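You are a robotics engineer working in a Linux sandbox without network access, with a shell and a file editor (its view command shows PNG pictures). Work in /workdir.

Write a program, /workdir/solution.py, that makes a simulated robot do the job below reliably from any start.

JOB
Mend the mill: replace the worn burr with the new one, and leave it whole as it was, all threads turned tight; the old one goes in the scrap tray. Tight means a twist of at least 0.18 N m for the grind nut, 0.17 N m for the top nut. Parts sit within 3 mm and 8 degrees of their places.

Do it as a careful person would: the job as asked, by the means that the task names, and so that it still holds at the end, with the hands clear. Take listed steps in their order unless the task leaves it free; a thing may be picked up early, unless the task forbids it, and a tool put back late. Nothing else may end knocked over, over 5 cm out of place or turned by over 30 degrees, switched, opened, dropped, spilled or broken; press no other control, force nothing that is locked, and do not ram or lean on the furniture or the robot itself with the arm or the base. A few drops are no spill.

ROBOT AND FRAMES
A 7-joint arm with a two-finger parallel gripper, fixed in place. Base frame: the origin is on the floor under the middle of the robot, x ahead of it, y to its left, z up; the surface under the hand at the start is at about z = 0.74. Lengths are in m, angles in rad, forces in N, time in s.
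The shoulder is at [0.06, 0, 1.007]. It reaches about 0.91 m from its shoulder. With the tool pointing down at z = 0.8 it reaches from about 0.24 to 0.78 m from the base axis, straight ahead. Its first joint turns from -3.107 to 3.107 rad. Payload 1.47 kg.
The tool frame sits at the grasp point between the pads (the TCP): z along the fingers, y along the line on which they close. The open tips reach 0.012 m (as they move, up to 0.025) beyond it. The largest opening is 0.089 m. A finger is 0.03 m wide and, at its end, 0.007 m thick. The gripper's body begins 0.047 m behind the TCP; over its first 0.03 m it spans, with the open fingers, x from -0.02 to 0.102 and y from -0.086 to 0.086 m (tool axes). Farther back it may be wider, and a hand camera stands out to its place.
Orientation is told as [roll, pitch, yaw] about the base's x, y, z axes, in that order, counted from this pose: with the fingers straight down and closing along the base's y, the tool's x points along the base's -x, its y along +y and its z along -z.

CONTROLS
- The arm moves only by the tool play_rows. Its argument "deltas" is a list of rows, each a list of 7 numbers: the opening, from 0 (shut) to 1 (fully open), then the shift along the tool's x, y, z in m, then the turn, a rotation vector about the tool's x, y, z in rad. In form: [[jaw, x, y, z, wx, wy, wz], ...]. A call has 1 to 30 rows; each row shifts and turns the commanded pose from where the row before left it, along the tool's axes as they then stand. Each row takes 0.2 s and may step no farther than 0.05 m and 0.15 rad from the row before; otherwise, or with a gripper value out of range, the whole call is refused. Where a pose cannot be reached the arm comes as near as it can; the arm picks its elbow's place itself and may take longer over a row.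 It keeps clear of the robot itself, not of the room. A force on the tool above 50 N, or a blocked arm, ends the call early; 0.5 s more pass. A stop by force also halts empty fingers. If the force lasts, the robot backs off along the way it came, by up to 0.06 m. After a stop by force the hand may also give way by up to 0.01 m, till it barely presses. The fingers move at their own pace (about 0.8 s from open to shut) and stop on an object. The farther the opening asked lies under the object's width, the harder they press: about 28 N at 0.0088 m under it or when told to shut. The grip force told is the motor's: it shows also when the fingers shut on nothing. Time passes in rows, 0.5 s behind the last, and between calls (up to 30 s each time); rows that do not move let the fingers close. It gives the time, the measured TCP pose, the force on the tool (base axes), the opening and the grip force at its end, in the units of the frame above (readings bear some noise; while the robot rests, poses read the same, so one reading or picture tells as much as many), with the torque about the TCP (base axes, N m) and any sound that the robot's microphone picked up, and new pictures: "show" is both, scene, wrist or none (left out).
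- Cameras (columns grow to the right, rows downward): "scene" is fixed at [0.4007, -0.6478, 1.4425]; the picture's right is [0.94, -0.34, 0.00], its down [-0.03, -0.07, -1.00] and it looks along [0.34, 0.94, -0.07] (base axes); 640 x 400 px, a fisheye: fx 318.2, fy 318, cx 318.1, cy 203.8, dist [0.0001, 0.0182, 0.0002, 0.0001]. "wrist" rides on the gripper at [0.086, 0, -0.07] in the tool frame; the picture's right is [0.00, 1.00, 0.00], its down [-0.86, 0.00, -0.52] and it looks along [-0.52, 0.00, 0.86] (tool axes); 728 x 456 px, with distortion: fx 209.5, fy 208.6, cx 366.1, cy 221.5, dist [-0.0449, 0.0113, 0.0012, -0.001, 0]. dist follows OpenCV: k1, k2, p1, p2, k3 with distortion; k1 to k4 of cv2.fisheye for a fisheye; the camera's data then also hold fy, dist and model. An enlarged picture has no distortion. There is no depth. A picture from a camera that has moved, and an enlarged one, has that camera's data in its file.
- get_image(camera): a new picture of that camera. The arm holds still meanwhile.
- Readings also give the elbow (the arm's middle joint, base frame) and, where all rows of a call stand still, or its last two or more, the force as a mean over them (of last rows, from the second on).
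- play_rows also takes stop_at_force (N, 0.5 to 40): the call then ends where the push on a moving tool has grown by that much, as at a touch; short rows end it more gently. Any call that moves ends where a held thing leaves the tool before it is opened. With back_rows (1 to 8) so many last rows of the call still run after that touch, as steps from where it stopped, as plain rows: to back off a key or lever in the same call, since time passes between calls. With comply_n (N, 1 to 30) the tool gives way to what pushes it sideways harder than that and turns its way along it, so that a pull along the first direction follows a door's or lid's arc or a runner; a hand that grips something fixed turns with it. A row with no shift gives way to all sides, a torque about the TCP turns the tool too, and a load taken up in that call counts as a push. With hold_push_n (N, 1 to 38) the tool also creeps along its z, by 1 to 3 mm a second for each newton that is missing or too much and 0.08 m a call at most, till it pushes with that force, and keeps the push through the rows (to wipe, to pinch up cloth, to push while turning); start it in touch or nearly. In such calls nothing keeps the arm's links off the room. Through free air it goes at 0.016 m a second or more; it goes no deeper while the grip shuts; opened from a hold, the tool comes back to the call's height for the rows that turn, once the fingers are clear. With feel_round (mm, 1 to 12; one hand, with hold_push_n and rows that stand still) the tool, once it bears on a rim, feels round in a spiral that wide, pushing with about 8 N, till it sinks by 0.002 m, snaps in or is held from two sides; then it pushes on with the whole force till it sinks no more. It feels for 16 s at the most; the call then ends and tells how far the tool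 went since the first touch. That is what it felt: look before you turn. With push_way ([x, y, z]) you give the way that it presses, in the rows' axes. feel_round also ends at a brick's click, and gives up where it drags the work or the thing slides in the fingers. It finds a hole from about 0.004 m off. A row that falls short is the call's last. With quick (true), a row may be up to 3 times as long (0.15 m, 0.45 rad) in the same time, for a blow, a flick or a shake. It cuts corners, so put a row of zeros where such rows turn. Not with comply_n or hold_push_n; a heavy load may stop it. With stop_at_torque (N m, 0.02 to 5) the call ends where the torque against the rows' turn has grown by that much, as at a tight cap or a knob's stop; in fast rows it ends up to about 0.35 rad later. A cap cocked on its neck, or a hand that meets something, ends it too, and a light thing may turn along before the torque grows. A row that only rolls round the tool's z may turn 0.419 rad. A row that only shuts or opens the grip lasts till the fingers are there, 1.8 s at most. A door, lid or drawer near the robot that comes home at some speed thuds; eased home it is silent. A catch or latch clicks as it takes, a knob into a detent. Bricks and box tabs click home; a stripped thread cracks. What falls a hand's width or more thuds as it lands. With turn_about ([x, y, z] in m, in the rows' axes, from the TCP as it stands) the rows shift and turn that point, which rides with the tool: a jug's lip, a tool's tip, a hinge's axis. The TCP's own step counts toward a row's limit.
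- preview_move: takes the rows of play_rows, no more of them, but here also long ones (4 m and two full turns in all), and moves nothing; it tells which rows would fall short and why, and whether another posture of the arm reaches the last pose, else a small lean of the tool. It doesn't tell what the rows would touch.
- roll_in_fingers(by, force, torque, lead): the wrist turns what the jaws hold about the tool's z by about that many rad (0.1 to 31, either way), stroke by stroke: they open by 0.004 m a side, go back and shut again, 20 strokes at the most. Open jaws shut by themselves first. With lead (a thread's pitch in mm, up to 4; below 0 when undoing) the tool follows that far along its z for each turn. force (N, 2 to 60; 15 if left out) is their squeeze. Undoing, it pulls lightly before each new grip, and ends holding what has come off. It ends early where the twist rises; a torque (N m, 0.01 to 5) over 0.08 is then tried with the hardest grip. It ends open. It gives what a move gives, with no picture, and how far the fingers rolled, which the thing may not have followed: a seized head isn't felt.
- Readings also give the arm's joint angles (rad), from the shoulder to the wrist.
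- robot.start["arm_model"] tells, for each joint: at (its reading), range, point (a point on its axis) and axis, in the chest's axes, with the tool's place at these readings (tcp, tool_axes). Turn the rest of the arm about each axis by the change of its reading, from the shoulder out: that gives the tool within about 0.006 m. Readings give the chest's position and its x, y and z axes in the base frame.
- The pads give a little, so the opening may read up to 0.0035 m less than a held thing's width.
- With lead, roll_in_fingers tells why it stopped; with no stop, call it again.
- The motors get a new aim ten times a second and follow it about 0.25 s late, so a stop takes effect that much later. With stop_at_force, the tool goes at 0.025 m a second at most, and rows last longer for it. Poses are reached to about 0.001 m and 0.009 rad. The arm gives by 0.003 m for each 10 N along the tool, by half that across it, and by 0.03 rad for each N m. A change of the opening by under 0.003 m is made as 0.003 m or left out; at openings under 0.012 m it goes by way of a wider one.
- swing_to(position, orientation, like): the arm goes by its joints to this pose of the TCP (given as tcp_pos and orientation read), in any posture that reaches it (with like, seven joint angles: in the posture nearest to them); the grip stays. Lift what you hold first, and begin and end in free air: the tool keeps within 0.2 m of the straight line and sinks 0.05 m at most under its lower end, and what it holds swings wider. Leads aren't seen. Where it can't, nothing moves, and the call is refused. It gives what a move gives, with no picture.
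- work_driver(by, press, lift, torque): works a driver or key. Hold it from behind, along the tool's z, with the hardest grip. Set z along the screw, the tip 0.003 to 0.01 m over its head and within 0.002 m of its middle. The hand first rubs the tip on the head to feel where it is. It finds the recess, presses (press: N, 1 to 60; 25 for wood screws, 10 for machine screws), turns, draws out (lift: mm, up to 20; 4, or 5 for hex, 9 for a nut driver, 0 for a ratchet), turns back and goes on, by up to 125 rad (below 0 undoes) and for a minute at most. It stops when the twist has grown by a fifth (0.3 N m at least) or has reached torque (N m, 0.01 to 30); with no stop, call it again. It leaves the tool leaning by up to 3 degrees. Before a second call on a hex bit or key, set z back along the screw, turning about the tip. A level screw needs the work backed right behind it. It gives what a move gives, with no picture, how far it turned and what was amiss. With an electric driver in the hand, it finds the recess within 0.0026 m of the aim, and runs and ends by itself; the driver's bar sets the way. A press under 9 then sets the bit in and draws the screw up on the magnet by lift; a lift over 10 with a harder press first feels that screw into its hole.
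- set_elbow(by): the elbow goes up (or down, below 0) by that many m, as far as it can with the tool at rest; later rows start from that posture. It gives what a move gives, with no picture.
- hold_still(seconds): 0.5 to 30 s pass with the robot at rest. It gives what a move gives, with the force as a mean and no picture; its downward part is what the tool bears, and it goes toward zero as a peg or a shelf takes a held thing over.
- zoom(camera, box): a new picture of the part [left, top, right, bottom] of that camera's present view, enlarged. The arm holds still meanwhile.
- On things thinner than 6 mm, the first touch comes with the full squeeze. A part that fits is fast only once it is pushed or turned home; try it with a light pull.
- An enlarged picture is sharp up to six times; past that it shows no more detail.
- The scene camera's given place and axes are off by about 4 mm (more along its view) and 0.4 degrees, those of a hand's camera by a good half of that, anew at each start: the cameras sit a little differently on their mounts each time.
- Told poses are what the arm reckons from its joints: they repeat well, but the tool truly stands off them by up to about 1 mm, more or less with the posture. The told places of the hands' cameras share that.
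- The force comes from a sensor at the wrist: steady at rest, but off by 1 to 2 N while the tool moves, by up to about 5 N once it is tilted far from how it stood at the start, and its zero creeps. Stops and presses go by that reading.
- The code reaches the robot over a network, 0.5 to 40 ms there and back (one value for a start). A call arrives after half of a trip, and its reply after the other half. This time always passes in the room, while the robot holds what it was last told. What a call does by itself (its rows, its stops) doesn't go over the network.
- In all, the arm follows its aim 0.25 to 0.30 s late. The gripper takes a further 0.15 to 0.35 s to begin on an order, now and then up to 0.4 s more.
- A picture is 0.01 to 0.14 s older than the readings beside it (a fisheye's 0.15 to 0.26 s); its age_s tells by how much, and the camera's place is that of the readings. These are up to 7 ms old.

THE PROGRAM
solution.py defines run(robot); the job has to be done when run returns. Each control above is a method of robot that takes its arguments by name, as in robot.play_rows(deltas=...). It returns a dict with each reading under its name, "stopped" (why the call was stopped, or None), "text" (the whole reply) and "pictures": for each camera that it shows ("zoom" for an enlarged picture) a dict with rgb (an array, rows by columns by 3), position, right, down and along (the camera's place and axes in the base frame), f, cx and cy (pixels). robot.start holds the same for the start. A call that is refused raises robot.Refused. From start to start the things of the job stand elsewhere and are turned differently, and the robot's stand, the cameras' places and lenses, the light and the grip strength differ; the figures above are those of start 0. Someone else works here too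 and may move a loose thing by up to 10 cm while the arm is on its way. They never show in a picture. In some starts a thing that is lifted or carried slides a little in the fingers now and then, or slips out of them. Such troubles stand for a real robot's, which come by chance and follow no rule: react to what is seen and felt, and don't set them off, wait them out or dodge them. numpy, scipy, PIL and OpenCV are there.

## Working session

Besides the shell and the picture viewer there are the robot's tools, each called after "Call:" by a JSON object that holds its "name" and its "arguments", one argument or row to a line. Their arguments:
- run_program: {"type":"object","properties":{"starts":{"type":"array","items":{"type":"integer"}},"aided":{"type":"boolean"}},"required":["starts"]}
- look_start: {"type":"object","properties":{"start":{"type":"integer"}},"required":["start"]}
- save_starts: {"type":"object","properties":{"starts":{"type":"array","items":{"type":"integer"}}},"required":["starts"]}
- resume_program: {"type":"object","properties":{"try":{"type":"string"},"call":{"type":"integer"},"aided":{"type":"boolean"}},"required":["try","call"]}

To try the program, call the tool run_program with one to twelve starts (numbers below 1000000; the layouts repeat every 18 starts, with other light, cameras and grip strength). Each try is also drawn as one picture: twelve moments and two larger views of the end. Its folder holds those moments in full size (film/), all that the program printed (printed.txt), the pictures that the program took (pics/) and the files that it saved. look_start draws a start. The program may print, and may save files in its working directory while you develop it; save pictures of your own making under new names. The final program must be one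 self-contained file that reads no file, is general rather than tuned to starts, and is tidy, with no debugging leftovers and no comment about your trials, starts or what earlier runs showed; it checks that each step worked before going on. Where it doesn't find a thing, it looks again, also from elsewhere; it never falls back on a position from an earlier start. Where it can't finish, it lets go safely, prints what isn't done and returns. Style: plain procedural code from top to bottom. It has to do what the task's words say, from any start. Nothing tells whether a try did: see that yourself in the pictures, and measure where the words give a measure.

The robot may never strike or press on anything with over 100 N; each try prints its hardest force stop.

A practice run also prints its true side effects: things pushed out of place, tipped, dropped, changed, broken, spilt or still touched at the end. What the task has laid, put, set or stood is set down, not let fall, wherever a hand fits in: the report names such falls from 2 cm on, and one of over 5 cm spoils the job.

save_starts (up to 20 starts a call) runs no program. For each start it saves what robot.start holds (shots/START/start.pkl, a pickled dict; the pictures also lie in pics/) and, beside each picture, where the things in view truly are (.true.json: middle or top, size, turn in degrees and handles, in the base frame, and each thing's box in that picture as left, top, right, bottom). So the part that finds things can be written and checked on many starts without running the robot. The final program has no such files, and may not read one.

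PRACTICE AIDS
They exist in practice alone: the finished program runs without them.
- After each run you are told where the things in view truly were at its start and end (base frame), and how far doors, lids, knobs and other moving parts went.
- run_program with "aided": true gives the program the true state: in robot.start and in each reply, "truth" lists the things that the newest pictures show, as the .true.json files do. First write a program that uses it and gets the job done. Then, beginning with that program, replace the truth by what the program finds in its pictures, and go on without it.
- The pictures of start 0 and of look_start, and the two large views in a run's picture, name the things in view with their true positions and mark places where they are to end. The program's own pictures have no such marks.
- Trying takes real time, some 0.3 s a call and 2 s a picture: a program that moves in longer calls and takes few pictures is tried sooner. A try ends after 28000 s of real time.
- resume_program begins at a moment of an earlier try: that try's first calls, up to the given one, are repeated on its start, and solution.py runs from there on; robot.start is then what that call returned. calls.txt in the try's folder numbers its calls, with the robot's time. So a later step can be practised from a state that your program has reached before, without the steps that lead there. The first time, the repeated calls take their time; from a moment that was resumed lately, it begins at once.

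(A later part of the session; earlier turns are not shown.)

Call:
{"name": "run_program", "arguments": {
  "starts": [0,3,4,6,7,10],
  "aided": true
}}

```text
start 0: the program ran to its end; ended at 513 s after 397 calls; force stops 0; side effects: none; picture: runs/025_start0/film.png
truly, at the start (base frame, m): new burr middle [0.682, -0.027, 0.757], turned -99.0 degrees; bearing bridge middle [0.635, -0.17, 0.874], turned -90.0 degrees; mill crank middle [0.66, -0.206, 0.917], turned -55.0 degrees; grind nut middle [0.635, -0.17, 0.889], turned -90.0 degrees; top nut middle [0.635, -0.17, 0.92], turned -90.0 degrees; worn burr middle [0.635, -0.17, 0.848], turned -90.0 degrees; mill scrap top [0.665, -0.43, 0.744], turned -90.0 degrees; hand coffee mill middle [0.635, -0.17, 0.831], turned -90.0 degrees
truly, at the end (base frame, m): new burr middle [0.682, -0.027, 0.757], turned -99.0 degrees; bearing bridge middle [0.635, -0.17, 0.874], turned -90.0 degrees; mill crank middle [0.659, -0.207, 0.916], turned -57.0 degrees; grind nut middle [0.635, -0.17, 0.889], turned -90.0 degrees; top nut middle [0.635, -0.17, 0.92], turned -149.0 degrees; worn burr middle [0.635, -0.17, 0.848], turned -90.0 degrees; mill scrap top [0.665, -0.43, 0.744], turned -90.0 degrees; hand coffee mill middle [0.635, -0.17, 0.831], turned -90.0 degrees; coffee mill drawer middle [0.624, -0.17, 0.77], slid to 0.0 (shut 0.0, open 0.06); scrap tray middle [0.665, -0.43, 0.752], turned -90.0 degrees; leaflet middle [0.895, 0.12, 0.873], turned -85.0 degrees
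truly, parts that move: coffee mill drawer slides from 0 (shut) to 60 (open) mm: 0 at the start, 0 to 0 on the way, 0 at the end

start 3: the program ran to its end; ended at 510 s after 396 calls; force stops 0; side effects: none; picture: runs/025_start3/film.png
truly, at the start (base frame, m): new burr middle [0.587, 0.193, 0.757], turned -77.0 degrees; bearing bridge middle [0.635, 0.03, 0.874], turned -90.0 degrees; mill crank middle [0.66, -0.006, 0.917], turned -55.0 degrees; grind nut middle [0.635, 0.03, 0.889], turned -90.0 degrees; top nut middle [0.635, 0.03, 0.92], turned -90.0 degrees; worn burr middle [0.635, 0.03, 0.848], turned -90.0 degrees; mill scrap top [0.665, -0.23, 0.744], turned -90.0 degrees; hand coffee mill middle [0.635, 0.03, 0.831], turned -90.0 degrees
truly, at the end (base frame, m): new burr middle [0.587, 0.193, 0.757], turned -77.0 degrees; bearing bridge middle [0.635, 0.03, 0.874], turned -90.0 degrees; mill crank middle [0.659, -0.007, 0.916], turned -57.0 degrees; grind nut middle [0.635, 0.03, 0.889], turned -90.0 degrees; top nut middle [0.635, 0.03, 0.92], turned -152.0 degrees; worn burr middle [0.635, 0.03, 0.848], turned -90.0 degrees; mill scrap top [0.665, -0.23, 0.744], turned -90.0 degrees; hand coffee mill middle [0.635, 0.03, 0.831], turned -90.0 degrees; coffee mill drawer middle [0.624, 0.03, 0.77], slid to 0.0 (shut 0.0, open 0.06); scrap tray middle [0.665, -0.23, 0.752], turned -90.0 degrees; leaflet middle [0.81, 0.353, 0.873], turned -105.0 degrees
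truly, parts that move: coffee mill drawer slides from 0 (shut) to 60 (open) mm: 0 at the start, 0 to 0 on the way, 0 at the end

start 4: the program ran to its end; ended at 623 s after 482 calls; force stops 0; side effects: none; picture: runs/025_start4/film.png
truly, at the start (base frame, m): new burr middle [0.507, 0.195, 0.757], turned -100.0 degrees; bearing bridge middle [0.685, 0.08, 0.874], turned -90.0 degrees; mill crank middle [0.71, 0.044, 0.917], turned -55.0 degrees; grind nut middle [0.685, 0.08, 0.889], turned -90.0 degrees; top nut middle [0.685, 0.08, 0.92], turned -90.0 degrees; worn burr middle [0.685, 0.08, 0.848], turned -90.0 degrees; mill scrap top [0.715, -0.18, 0.744], turned -90.0 degrees
truly, at the end (base frame, m): new burr middle [0.507, 0.195, 0.757], turned -100.0 degrees; bearing bridge middle [0.685, 0.08, 0.874], turned -90.0 degrees; mill crank middle [0.71, 0.044, 0.916], turned -56.0 degrees; grind nut middle [0.685, 0.08, 0.889], turned -90.0 degrees; top nut middle [0.685, 0.08, 0.92], turned -147.0 degrees; worn burr middle [0.685, 0.08, 0.848], turned -90.0 degrees; mill scrap top [0.715, -0.18, 0.744], turned -90.0 degrees; hand coffee mill middle [0.685, 0.08, 0.831], turned -90.0 degrees; coffee mill drawer middle [0.674, 0.08, 0.77], slid to 0.0 (shut 0.0, open 0.06); scrap tray middle [0.715, -0.18, 0.752], turned -90.0 degrees
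truly, parts that move: coffee mill drawer slides from 0 (shut) to 60 (open) mm: 0 at the start, 0 to 0 on the way, 0 at the end

start 6: the program ran to its end; ended at 669 s after 549 calls; force stops 0; side effects: none; picture: runs/025_start6/film.png
truly, at the start (base frame, m): new burr middle [0.404, 0.027, 0.757], turned -36.0 degrees; bearing bridge middle [0.635, -0.02, 0.874], turned -90.0 degrees; mill crank middle [0.66, -0.056, 0.917], turned -55.0 degrees; grind nut middle [0.635, -0.02, 0.889], turned -90.0 degrees; top nut middle [0.635, -0.02, 0.92], turned -90.0 degrees; worn burr middle [0.635, -0.02, 0.848], turned -90.0 degrees; mill scrap top [0.665, -0.28, 0.744], turned -90.0 degrees
truly, at the end (base frame, m): new burr middle [0.404, 0.027, 0.757], turned -36.0 degrees; bearing bridge middle [0.635, -0.02, 0.874], turned -90.0 degrees; mill crank middle [0.66, -0.056, 0.916], turned -55.0 degrees; grind nut middle [0.635, -0.02, 0.889], turned -90.0 degrees; top nut middle [0.635, -0.02, 0.92], turned -152.0 degrees; worn burr middle [0.635, -0.02, 0.848], turned -90.0 degrees; mill scrap top [0.665, -0.28, 0.744], turned -90.0 degrees; hand coffee mill middle [0.635, -0.02, 0.831], turned -90.0 degrees; coffee mill drawer middle [0.624, -0.02, 0.77], slid to 0.0 (shut 0.0, open 0.06); scrap tray middle [0.665, -0.28, 0.752], turned -90.0 degrees
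truly, parts that move: coffee mill drawer slides from 0 (shut) to 60 (open) mm: 0 at the start, 0 to 0 on the way, 0 at the end

start 7: the program ran to its end; ended at 547 s after 438 calls; force stops 0; side effects: none; picture: runs/025_start7/film.png
truly, at the start (base frame, m): new burr middle [0.783, 0.003, 0.757], turned 65.0 degrees; bearing bridge middle [0.635, 0.03, 0.874], turned -90.0 degrees; mill crank middle [0.66, -0.006, 0.917], turned -55.0 degrees; grind nut middle [0.635, 0.03, 0.889], turned -90.0 degrees; top nut middle [0.635, 0.03, 0.92], turned -90.0 degrees; worn burr middle [0.635, 0.03, 0.848], turned -90.0 degrees; mill scrap top [0.665, -0.23, 0.744], turned -90.0 degrees
truly, at the end (base frame, m): new burr middle [0.783, 0.003, 0.757], turned 65.0 degrees; bearing bridge middle [0.635, 0.03, 0.874], turned -90.0 degrees; mill crank middle [0.658, -0.007, 0.916], turned -58.0 degrees; grind nut middle [0.635, 0.03, 0.889], turned -90.0 degrees; top nut middle [0.635, 0.03, 0.92], turned -152.0 degrees; worn burr middle [0.635, 0.03, 0.848], turned -90.0 degrees; mill scrap top [0.665, -0.23, 0.744], turned -90.0 degrees; hand coffee mill middle [0.635, 0.03, 0.831], turned -90.0 degrees; coffee mill drawer middle [0.624, 0.03, 0.77], slid to 0.0 (shut 0.0, open 0.06); scrap tray middle [0.665, -0.23, 0.752], turned -90.0 degrees; leaflet middle [0.801, 0.376, 0.873], turned -91.0 degrees
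truly, parts that move: coffee mill drawer slides from 0 (shut) to 60 (open) mm: 0 at the start, 0 to 0 on the way, 0 at the end

start 10: the program ran to its end; ended at 639 s after 518 calls; force stops 0; side effects: none; picture: runs/025_start10/film.png
truly, at the start (base frame, m): new burr middle [0.574, -0.398, 0.757], turned 21.0 degrees; bearing bridge middle [0.47, -0.498, 0.874], turned -135.0 degrees; mill crank middle [0.463, -0.542, 0.917], turned -100.0 degrees; grind nut middle [0.47, -0.498, 0.889], turned -135.0 degrees; top nut middle [0.47, -0.498, 0.92], turned -135.0 degrees; worn burr middle [0.47, -0.498, 0.848], turned -135.0 degrees; mill scrap top [0.308, -0.703, 0.744], turned -135.0 degrees
truly, at the end (base frame, m): new burr middle [0.574, -0.398, 0.757], turned 21.0 degrees; bearing bridge middle [0.47, -0.498, 0.874], turned -135.0 degrees; mill crank middle [0.461, -0.541, 0.916], turned -103.0 degrees; grind nut middle [0.47, -0.498, 0.889], turned -135.0 degrees; top nut middle [0.47, -0.498, 0.92], turned 162.0 degrees; worn burr middle [0.47, -0.498, 0.848], turned -135.0 degrees; mill scrap top [0.308, -0.703, 0.744], turned -135.0 degrees; hand coffee mill middle [0.47, -0.498, 0.831], turned -135.0 degrees; scrap tray middle [0.308, -0.703, 0.752], turned -135.0 degrees
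truly, parts that move: coffee mill drawer slides from 0 (shut) to 60 (open) mm: 0 at the start, 0 to 0 on the way, 0 at the end
```

```bash
cd /workdir; grep -h "BEGIN\|TIGHT\|ERR\|DONE\|NOTE" runs/025_start*/log.txt | head -150; ls runs | tail -30; wc -l src/*.py
```

```text
  85.5 c71   ERR -2.6 130:-58
 110.5 c91   BEGIN 130:-47
 166.9 c127   TIGHT True -153:-58 [0.12, 0.14, 0.09, 0.18, 0.23, 0.06, 0.18, 0.29]
 174.6 c136   ERR -3.0 -153:-58
 174.6 c136  DONE -153:-58
 235.3 c183  ERR -5.2 67:-60
 258.6 c203  BEGIN 67:-46
 312.0 c236   TIGHT True -146:-55 [0.08, 0.22, 0.15, 0.25, 0.26]
 320.6 c245   ERR 0.1 -146:-55
 320.6 c245  DONE -146:-55
 381.1 c292  ERR -1.1 72:-56
 403.8 c312  BEGIN 72:-55
 459.1 c345   TIGHT True -154:-63 [0.12, 0.21, 0.31, 0.14, 0.3]
 467.8 c354   ERR -8.3 -154:-63
 504.9 c387   TIGHT True -149:-57 [0.09, 0.13, 0.3, 0.07, 0.13, 0.17, 0.13, 0.26]
 512.6 c396   ERR -1.6 -149:-57
 512.6 c396  DONE -149:-57
  84.7 c71   ERR -2.5 85:-103
 109.1 c91   BEGIN 85:-92
 170.4 c131   TIGHT True 159:-105 [0.16, 0.11, 0.22, 0.18, 0.07, 0.19, 0.2, 0.12, 0.16, 0.0, 0.2, 0.22]
 178.9 c140   ERR -4.5 159:-105
 221.2 c177   TIGHT False 160:-103 [0.18, 0.18, 0.08, 0.2, 0.01, 0.21, 0.21, 0.06, 0.04, 0.16, 0.17, 0.22]
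 238.0 c193    TIGHT True 157:-105 [0.25, 0.05, 0.19, 0.18, 0.14, 0.22]
 246.3 c202   ERR -4.8 157:-105
 287.8 c239   TIGHT True 159:-102 [0.19, 0.07, 0.09, 0.17, 0.01, 0.12, 0.26, 0.09, 0.21, -0.06, 0.11, 0.22]
 296.4 c248   ERR -2.4 159:-102
 296.4 c248  DONE 159:-102
 356.0 c295  ERR -4.8 7:-105
 378.8 c315  BEGIN 6:-91
 435.4 c352   TIGHT True 162:-103 [0.11, 0.12, 0.17, 0.16, 0.02, 0.14, 0.26, 0.12, 0.22]
 443.4 c361   ERR -3.1 162:-103
 443.4 c361  DONE 162:-103
 502.0 c408  ERR -5.0 7:-105
 524.5 c428  BEGIN 7:-100
 581.5 c462   TIGHT True 160:-108 [0.07, 0.32, 0.16, 0.22, 0.12, 0.23]
 589.7 c471   ERR -8.4 160:-108
 630.1 c508   TIGHT True 162:-103 [0.12, 0.22, 0.08, 0.18, 0.06, 0.17, 0.19, 0.0, 0.06, 0.31, 0.09, 0.24]
 638.7 c517   ERR -2.8 162:-103
 638.7 c517  DONE 162:-103
  84.6 c71   ERR -2.3 130:-58
 107.1 c91   BEGIN 130:-47
 162.3 c125   TIGHT True -153:-58 [0.07, 0.13, 0.13, 0.36, 0.13, 0.25]
 170.9 c134   ERR -2.6 -153:-58
 170.9 c134  DONE -153:-58
 231.0 c181  ERR -4.9 60:-60
 253.9 c201  BEGIN 60:-47
 308.7 c235   TIGHT True -152:-58 [0.05, 0.14, 0.15, 0.25, 0.15, 0.23]
 317.2 c244   ERR -2.5 -152:-58
 317.2 c244  DONE -152:-58
 376.6 c291  ERR -4.8 61:-60
 399.7 c311  BEGIN 61:-56
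 455.0 c344   TIGHT True -155:-63 [0.17, 0.21, 0.27, 0.04, 0.24]
 464.1 c353   ERR -7.8 -155:-63
 502.1 c386   TIGHT True -152:-57 [0.25, 0.02, 0.16, 0.19, 0.14, 0.17, -0.04, 0.26]
 509.8 c395   ERR -1.4 -152:-57
 509.8 c395  DONE -152:-57
  87.3 c71   ERR -2.8 127:-58
 111.5 c91   BEGIN 127:-47
 175.9 c130   TIGHT True -156:-59 [0.18, 0.13, 0.09, 0.19, 0.17, 0.17, 0.14, 0.23, 0.05, 0.18, 0.3]
 184.1 c139   ERR -4.3 -156:-59
 221.6 c169   TIGHT True -152:-55 [0.12, 0.01, 0.27, 0.06, 0.23]
 231.9 c178   ERR -0.3 -152:-55
 231.9 c178  DONE -152:-55
 292.2 c225  ERR -2.0 64:-57
 315.4 c245  BEGIN 64:-47
 372.9 c281   TIGHT True -156:-59 [0.19, 0.13, 0.07, 0.23, 0.16, 0.05, 0.2, 0.28]
 380.8 c290   ERR -3.7 -156:-59
 419.6 c325   TIGHT True -155:-57 [0.04, 0.16, 0.24, 0.04, 0.21, 0.13, 0.13, 0.2, 0.03, 0.23]
 427.6 c334   ERR -1.9 -155:-57
 427.6 c334  DONE -155:-57
 488.4 c381  ERR -4.6 62:-60
 511.4 c401  BEGIN 62:-56
 566.5 c432   TIGHT True -152:-62 [0.15, 0.24, 0.32]
 577.7 c441   ERR -7.3 -152:-62
 614.2 c472   TIGHT True -147:-56 [0.23, 0.01, 0.2, 0.19, 0.11, 0.24]
 623.3 c481   ERR -0.7 -147:-56
 623.3 c481  DONE -147:-56
  83.2 c71   ERR -2.7 129:-58
 106.2 c91   BEGIN 129:-46
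 164.9 c131   TIGHT True -154:-59 [0.07, 0.19, 0.21, 0.19, 0.02, 0.14, 0.22, 0.08, 0.19, 0.01, 0.16, 0.22]
 173.4 c140   ERR -3.7 -154:-59
 211.3 c172   TIGHT True -151:-56 [0.19, 0.03, 0.13, 0.24, 0.08, 0.16, 0.23]
 219.3 c181   ERR -0.7 -151:-56
 219.3 c181  DONE -151:-56
 279.4 c228  ERR -3.0 54:-58
 302.4 c248  BEGIN 54:-46
 359.8 c285   TIGHT True -153:-58 [0.08, 0.11, 0.17, 0.3, 0.08, 0.2, 0.14, 0.16, 0.26]
 367.5 c294   ERR -3.3 -153:-58
 405.4 c328   TIGHT True -152:-57 [0.19, 0.16, 0.15, 0.26, 0.08, 0.22, 0.17, 0.12, 0.26]
 413.3 c337   ERR -1.9 -152:-57
 413.3 c337  DONE -152:-57
 473.1 c384  ERR -4.4 55:-60
 495.3 c404  BEGIN 55:-55
 550.1 c437   TIGHT True -78:-61 [0.15, 0.26, 0.06, 0.18, 0.34]
 559.0 c446   ERR -5.7 -78:-61
 598.7 c483   TIGHT False -155:-59 [0.08, 0.15, 0.12, 0.15, 0.21, 0.1, 0.22, 0.12, 0.22, 0.01, 0.17, 0.23]
 618.0 c501    TIGHT True -158:-61 [0.29, 0.13, 0.19, 0.07, 0.19, 0.16, 0.08, 0.26]
 625.7 c510   ERR -6.1 -158:-61
 659.5 c539   TIGHT True -152:-55 [0.26, 0.01, 0.13, 0.27]
 668.9 c548   ERR 0.6 -152:-55
 668.9 c548  DONE -152:-55
  85.9 c71   ERR -2.3 129:-58
 108.3 c91   BEGIN 129:-47
 163.1 c125   TIGHT True -151:-57 [0.13, 0.13, 0.21, 0.27, 0.18, 0.29]
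 171.6 c134   ERR -2.2 -151:-57
 171.6 c134  DONE -151:-57
 230.5 c181  ERR -4.7 61:-60
 254.5 c201  BEGIN 61:-46
 310.8 c240   TIGHT True -155:-58 [0.11, 0.16, 0.21, 0.22, 0.1, 0.31, 0.03, 0.16, 0.23, 0.11, 0.25]
 318.8 c249   ERR -3.4 -155:-58
 350.8 c277   TIGHT True -150:-54 [0.29, 0.1, 0.23]
 360.7 c286   ERR 1.2 -150:-54
 360.7 c286  DONE -150:-54
 419.0 c333  ERR 0.5 59:-55
 441.6 c353  BEGIN 59:-55
 491.8 c385   TIGHT True -75:-60 [0.16, 0.26, 0.07, 0.24]
 501.3 c394   ERR -5.1 -75:-60
 538.8 c428   TIGHT True -152:-58 [0.11, 0.13, 0.17, 0.3, 0.1, 0.14, 0.03, 0.18, 0.29]
 546.5 c437   ERR -2.7 -152:-58
 546.5 c437  DONE -152:-58
021_start4
021_start5
021_start6
022_start0
022_start2
022_start3
022_start4
022_start5
022_start6
022_start7
022_start8
023_start0
023_start2
023_start22
023_start3
023_start4
023_start5
023_start6
023_start7
024_start0
024_start3
024_start4
024_start6
024_start7
025_start0
025_start10
025_start3
025_start4
025_start6
025_start7
  158 src/a_head.py
  172 src/b_see.py
  140 src/c_move.py
  627 src/d_job.py
    2 src/names.py
   20 src/x_break.py
   63 src/x_point.py
   51 src/x_seat.py
   72 src/x_seat2.py
   73 src/x_seat3.py
   50 src/x_tight.py
   82 src/z_dev.py
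 1510 total
```

```bash
cd /workdir/src; cat build.sh; cat a_head.py c_move.py
```

```text
#!/bin/bash
cd /workdir/src
cat a_head.py b_see.py c_move.py d_job.py > ../solution.py
if [ "$1" != final ]; then cat names.py z_dev.py $1 >> ../solution.py; fi
python -m py_compile ../solution.py && echo built $(wc -l < ../solution.py)
"""Mend the coffee mill: strip its shaft, swap the burr and build the mill up again.

Everything is found with the wrist camera: roughly by its colours, then exactly by
its edges. Poses are 4 x 4 matrices in the base frame. The frame of a part has its
origin in the middle of its underside, on the axis of its hole, with z up.
"""
from types import SimpleNamespace

import cv2
import numpy as np
from numpy.linalg import inv, norm
from scipy.ndimage import gaussian_filter, gaussian_filter1d, map_coordinates
from scipy.optimize import least_squares
from scipy.spatial.transform import Rotation

TABLE = 0.74
RIM = TABLE + 0.125         # the hopper's rim
SHAFT_TOP = TABLE + 0.182
HOVER = TABLE + 0.29        # height of the empty hand between two places
CARRY = TABLE + 0.20        # height of a held part's underside between two places
SHOULDER = np.array([0.06, 0, 1.007])
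REACH = 0.635               # of the wrist from the shoulder, with a margin
FULL_OPENING = 0.089
STROKE = 4.1                # the turn that the wrist gives a nut with one grip
DRAG = 0.15                 # how far the top nut drags the crank round as it is run down
DOWN = np.diag([1.0, -1.0, -1.0, 1.0])

state = SimpleNamespace()


class Failed(Exception):
    """A step cannot be done."""


class Slipped(Exception):
    """The held part has left the fingers."""


# ---------------------------------------------------------------- geometry

def motion(shift=(0, 0, 0), turn=(0, 0, 0)):
    matrix = np.eye(4)
    matrix[:3, :3] = Rotation.from_rotvec(turn).as_matrix()
    matrix[:3, 3] = shift
    return matrix


def level(xy, z, yaw=0.0):
    return motion([xy[0], xy[1], z], [0, 0, yaw])


def raised(pose, by):
    return motion([0, 0, by]) @ pose


def turned(pose, turn, pivot):
    """The pose turned by a rotation vector about a point, both in the base frame."""
    return motion(pivot, turn) @ motion(-np.asarray(pivot)) @ pose


def transform(pose, points):
    return np.asarray(points) @ pose[:3, :3].T + pose[:3, 3]


def wrap(angle):
    return (angle + np.pi) % (2 * np.pi) - np.pi


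def heading(angle):
    return np.array([np.cos(angle), np.sin(angle)])


def yaw_of(pose):
    return np.arctan2(pose[1, 0], pose[0, 0])


def xy_of(pose):
    return pose[:2, 3].copy()


def azimuth(xy):
    return np.arctan2(xy[1] - SHOULDER[1], xy[0] - SHOULDER[0])


def ring(radius, z, count=16, x=0.0):
    """Points of a level circle, each followed by its outward normal."""
    angles = np.arange(count) * 2 * np.pi / count
    normals = np.stack([np.cos(angles), np.sin(angles), 0 * angles], axis=1)
    return np.hstack([normals * radius + [x, 0, z], normals])


def rails(x0, x1, y, z, count=12):
    """Points of two level lines along x, at +y and -y, with their outward normals."""
    return np.array([[x, side * y, z, 0, side, 0]
                     for side in (1, -1) for x in np.linspace(x0, x1, count)])


def ends(x, y, z, count=4):
    """Points of two level lines across x, at +x and -x, with their outward normals."""
    return rails(-y, y, x, z, count)[:, [1, 0, 2, 4, 3, 5]]


# ---------------------------------------------------------------- the things
# look: colours that points show (weight above 0) or do not show (below 0).
# edges: outlines for the exact fit. seat: height of the underside on the mill.
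# hold: height of the TCP over the underside. thread: rise of a nut till it is free.

MILL_LOOK = [("light", 0.8, ring(0.053, 0, 48)), ("light", -0.8, ring(0.060, 0, 48)),
             ("grey", 0.2, ring(0.045, 0)), ("dark", 0.3, ring(0.068, -0.04, 24)),
             ("wood", 0.4, ring(0.15, -0.125, 24)), ("brass", 0.2, ring(0.008, 0.04, 8))]
RIM_EDGES = ring(0.057, 0, 120)
PINS_LOOK = [("pale", 1, np.vstack([ring(0.001, 0.010, 4, x) for x in (-0.066, 0.066)])),
             ("dark", 1, np.vstack([ring(0.006, 0.006, 8, x) for x in (-0.066, 0.066)])),
             ("dark", 1, np.vstack([rails(x, 1.7 * x, 0.008, 0.006) for x in (-0.03, 0.03)]))]
PIN_EDGES = np.vstack([ring(0.003, 0.0095, 24, x) for x in (-0.066, 0.066)])
ARM_LOOK = [("brown", 1, ring(0.006, 0.026, 8, 0.086)), ("red", -1, ring(0.006, 0.026, 8, 0.086)),
            ("pale", 1, rails(0.025, 0.065, 0.003, 0.005))]
ARM_EDGES = rails(0.022, 0.068, 0.007, 0.005, 20)

TRAY = SimpleNamespace(
    name="scrap tray", symmetry=2, edges=None,
    look=[("red", 1, np.vstack([rails(-0.045, 0.045, 0.037, 0.008), ends(0.047, 0.03, 0.008, 8)])),
          ("red", -1, np.vstack([rails(-0.06, 0.06, 0.054, 0.008), ends(0.064, 0.05, 0.008, 8)]))])
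TOP_NUT = SimpleNamespace(
    name="top nut", width=0.025, seat=TABLE + 0.171, hold=0.026, symmetry=0,
    pitch=0.001, thread=0.006, twist=0.17, step=0.33,
    look=[("brass", 1, np.vstack([ring(0.004, 0.010, 6), ring(0.009, 0.010)])),
          ("brass", -0.8, ring(0.017, 0.008)), ("grey", -0.4, ring(0.02, 0.004))],
    edges=ring(0.009, 0.017, 72))
CRANK = SimpleNamespace(
    name="crank", width=0.022, seat=TABLE + 0.159, hold=0.0255, symmetry=1, thread=0,
    look=[("grey", 0.6, np.vstack([ring(0.008, 0.010, 12), rails(0.015, 0.065, 0.003, 0.005)])),
          ("brown", 0.4, ring(0.005, 0.024, 8, 0.086)),
          ("grey", -1, np.vstack([ring(0.017, 0.008)[3:-2], rails(0.025, 0.07, 0.013, 0.005)]))],
    edges=np.vstack([ring(0.011, 0.012, 48), ring(0.0037, 0.012, 24), ARM_EDGES]))
GRIND_NUT = SimpleNamespace(
    name="grind nut", width=0.036, seat=TABLE + 0.143, hold=0.0255, symmetry=0,
    pitch=0.0015, thread=0.009, twist=0.18, step=0.11,
    look=[("brass", 1, np.vstack([ring(0.010, 0.010), ring(0.015, 0.009)])),
          ("brass", -0.8, ring(0.024, 0.006)), ("grey", -0.4, ring(0.026, 0.004))],
    edges=np.vstack([ring(0.018, 0.012, 60), ring(0.00533, 0.012, 36)]))
BRIDGE = SimpleNamespace(
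    name="bridge", width=0.022, seat=RIM, hold=0.0255, symmetry=2, thread=0,
    look=[("grey", 0.8, rails(-0.071, 0.071, 0.007, 0.005, 16)), ("dark", 0.2, ring(0.005, 0.016)),
          ("grey", -0.6, rails(-0.07, 0.07, 0.018, 0.004)), ("grey", -0.4, ends(0.081, 0.008, 0.004))],
    edges=np.vstack([ring(0.011, 0.018, 36), ring(0.0055, 0.018, 36), ends(0.075, 0.008, 0.005, 8),
                     rails(0.022, 0.072, 0.011, 0.005), rails(-0.072, -0.03, 0.011, 0.005)]))
NEW_BURR = SimpleNamespace(
    name="new burr", width=0.021, seat=TABLE + 0.091, hold=0.049, symmetry=0, thread=0,
    look=[("grey", 0.7, ring(0.013, 0.004)), ("pale", 0.3, ring(0.008, 0.034, 8)),
          ("grey", -1, ring(0.025, 0.010))],
    edges=np.vstack([ring(0.0105, 0.034, 60), ring(0.00545, 0.034, 36)]))
WORN_BURR = SimpleNamespace(**{
    **vars(NEW_BURR), "name": "worn burr",
    "look": [("rust", 1, np.vstack([ring(0.013, 0.004), ring(0.008, 0.020, 8)])),
             ("rust", -1, ring(0.025, 0.010))]})
PARTS = [TOP_NUT, CRANK, GRIND_NUT, BRIDGE, WORN_BURR, NEW_BURR]


# ---------------------------------------------------------------- moving
# The hand's yaw is the way its camera side faces. state.aim is the commanded pose,
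# state.held the part in the fingers and state.grip that part's pose in the hand.

def measured():
    pose = motion(state.reading["tcp_pos"])
    pose[:3, :3] = Rotation.from_euler("xyz", state.reading["orientation"]).as_matrix()
    return pose @ motion(turn=[0, np.pi, 0])


def note(reading):
    """Keep the robot's newest reading, and notice if the held part is gone."""
    state.reading = reading
    part = state.held
    if part and state.opening == 0 and reading["finger_gap"] < 0.012:
        state.aim = measured()
        part.pose = state.aim @ state.grip
        let_go()
        raise Slipped(f"the {part.name} slipped out of the fingers")


def lean_and_yaw(hand):
    """The hand's lean from straight down, as a rotation vector, and its yaw."""
    axis = np.cross([0, 0, -1], hand[:3, 2])
    lean = axis / max(norm(axis), 1e-9) * np.arctan2(norm(axis), -hand[2, 2])
    return lean, yaw_of(motion(turn=-lean) @ hand)


def stretch(hand):
    """How far the arm has to reach from its shoulder for this pose."""
    wrist = hand[:3, 3] - 0.247 * hand[:3, 2] - SHOULDER
    return np.hypot(wrist @ hand[:3, 2], norm(np.cross(wrist, hand[:3, 2])) - 0.076)


def outward(xy, angle):
    """The rotation vector that swings the fingers away from the robot."""
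    return angle * np.array([np.sin(azimuth(xy)), -np.cos(azimuth(xy)), 0])


def within_reach(hand, pivot):
    """The pose, leant outward about pivot as far as the arm needs to get there."""
    for angle in np.arange(0, 0.8, 0.02):
        leant = turned(hand, outward(pivot, angle), pivot)
        if stretch(leant) < REACH:
            break
    return leant


def play(poses, openings, **stops):
    """Go through the poses, one row each. Returns whether the call was cut short."""
    rows, aim = [], state.aim
    for pose, opening in zip(poses, np.broadcast_to(openings, len(poses))):
        step = inv(aim) @ pose
        # The robot takes rows to four decimals; what is left over goes into the next row.
        row = np.round([*step[:3, 3], *Rotation.from_matrix(step[:3, :3]).as_rotvec()], 4)
        aim = aim @ motion(row[:3], row[3:])
        rows.append([float(opening / FULL_OPENING), *row.tolist()])
        state.opening = opening
    note(state.robot.play_rows(deltas=rows, **stops))
    stopped = bool(state.reading["stopped"])
    if stopped and "stop_at_force" in stops:
        way = aim[:3, 3] - state.aim[:3, 3]
        share = (measured() - state.aim)[:3, 3] @ way / max(way @ way, 1e-12)
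        aim = motion(share * way) @ state.aim
    elif stopped:
        aim = measured()
    if norm((aim - measured())[:3, 3]) > 0.006:
        aim, stopped = measured(), True
    state.aim = aim
    return stopped


def move(target, opening=None, step=0.04, **stops):
    """Go straight to target, turning the way the wrist allows. Returns whether it stopped short."""
    start = state.aim
    (lean0, yaw0), (lean1, yaw1) = lean_and_yaw(start), lean_and_yaw(target)
    wrist = state.reading["joint angles"][6] + wrap(azimuth(xy_of(target)) - azimuth(xy_of(start)))
    turn = wrap(yaw1 - yaw0)
    if abs(turn) > 0.3:
        turn = wrist - wrap(wrist - turn)
    shift = (target - start)[:3, 3]
    count = int(max(norm(shift) / step, np.hypot(turn, norm(lean1 - lean0)) / 0.14)) + 1
    poses = [motion(start[:3, 3] + share * shift, lean0 + share * (lean1 - lean0))
             @ motion(turn=[0, 0, yaw0 + share * turn]) @ DOWN
             for share in np.arange(1, count + 1) / count]
    opening = state.opening if opening is None else opening
    return any(play(poses[k:k + 30], opening, **stops) for k in range(0, count, 30))


def swing(hand):
    """Take this pose with the elbow up and the wrist unwound. Returns whether that was allowed."""
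    bearing = azimuth(xy_of(hand))
    angles = Rotation.from_matrix((hand @ motion(turn=[0, np.pi, 0]))[:3, :3]).as_euler("xyz")
    like = [bearing, 0, 0, 1.5, 0, 1.5, wrap(bearing - lean_and_yaw(hand)[1])]
    try:
        note(state.robot.swing_to(position=hand[:3, 3].tolist(), orientation=angles.tolist(),
                                  like=[float(angle) for angle in like]))
    except state.robot.Refused:
        return False
    state.aim = measured() if state.reading["stopped"] else hand
    return not state.reading["stopped"]


def fly(hand, opening=None):
    """Rise to the height of this pose, then go across to it; gently with a part in the hand."""
    step = 0.02 if state.held else 0.04
    rise = hand[2, 3] - state.aim[2, 3]
    if rise > 0.005:
        above = raised(state.aim, rise)
        move(within_reach(above, above[:3, 3]), step=step)
    move(within_reach(hand, hand[:3, 3]), opening, step)
    if state.reading["stopped"]:
        raise Failed("the arm was stopped on its way")


def hover(xy, yaw, opening=FULL_OPENING, height=HOVER):
    """Bring the empty hand high over a place."""
    fly(level(xy, height, yaw) @ DOWN, opening)
    swing(state.aim)


def carry(xy, yaw):
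    """Bring the held part upright over a place, clear above the mill."""
    fly(level(xy, CARRY, yaw) @ inv(state.grip))


def rolls(start, angle, sink=0.0, step=0.41):
    """Poses that roll the hand about its own axis, clockwise as seen from above."""
    count = int(abs(angle) / step - 1e-6) + 1
    return [start @ motion([0, 0, sink * k / count], [0, 0, angle * k / count])
            for k in range(1, count + 1)]


def let_go():
    """Open the fingers a little and draw them back from the held part."""
    part, state.held = state.held, None
    play([state.aim], part.width + 0.014)
    move(state.aim @ motion([0, 0, -0.045]), step=0.02)
```

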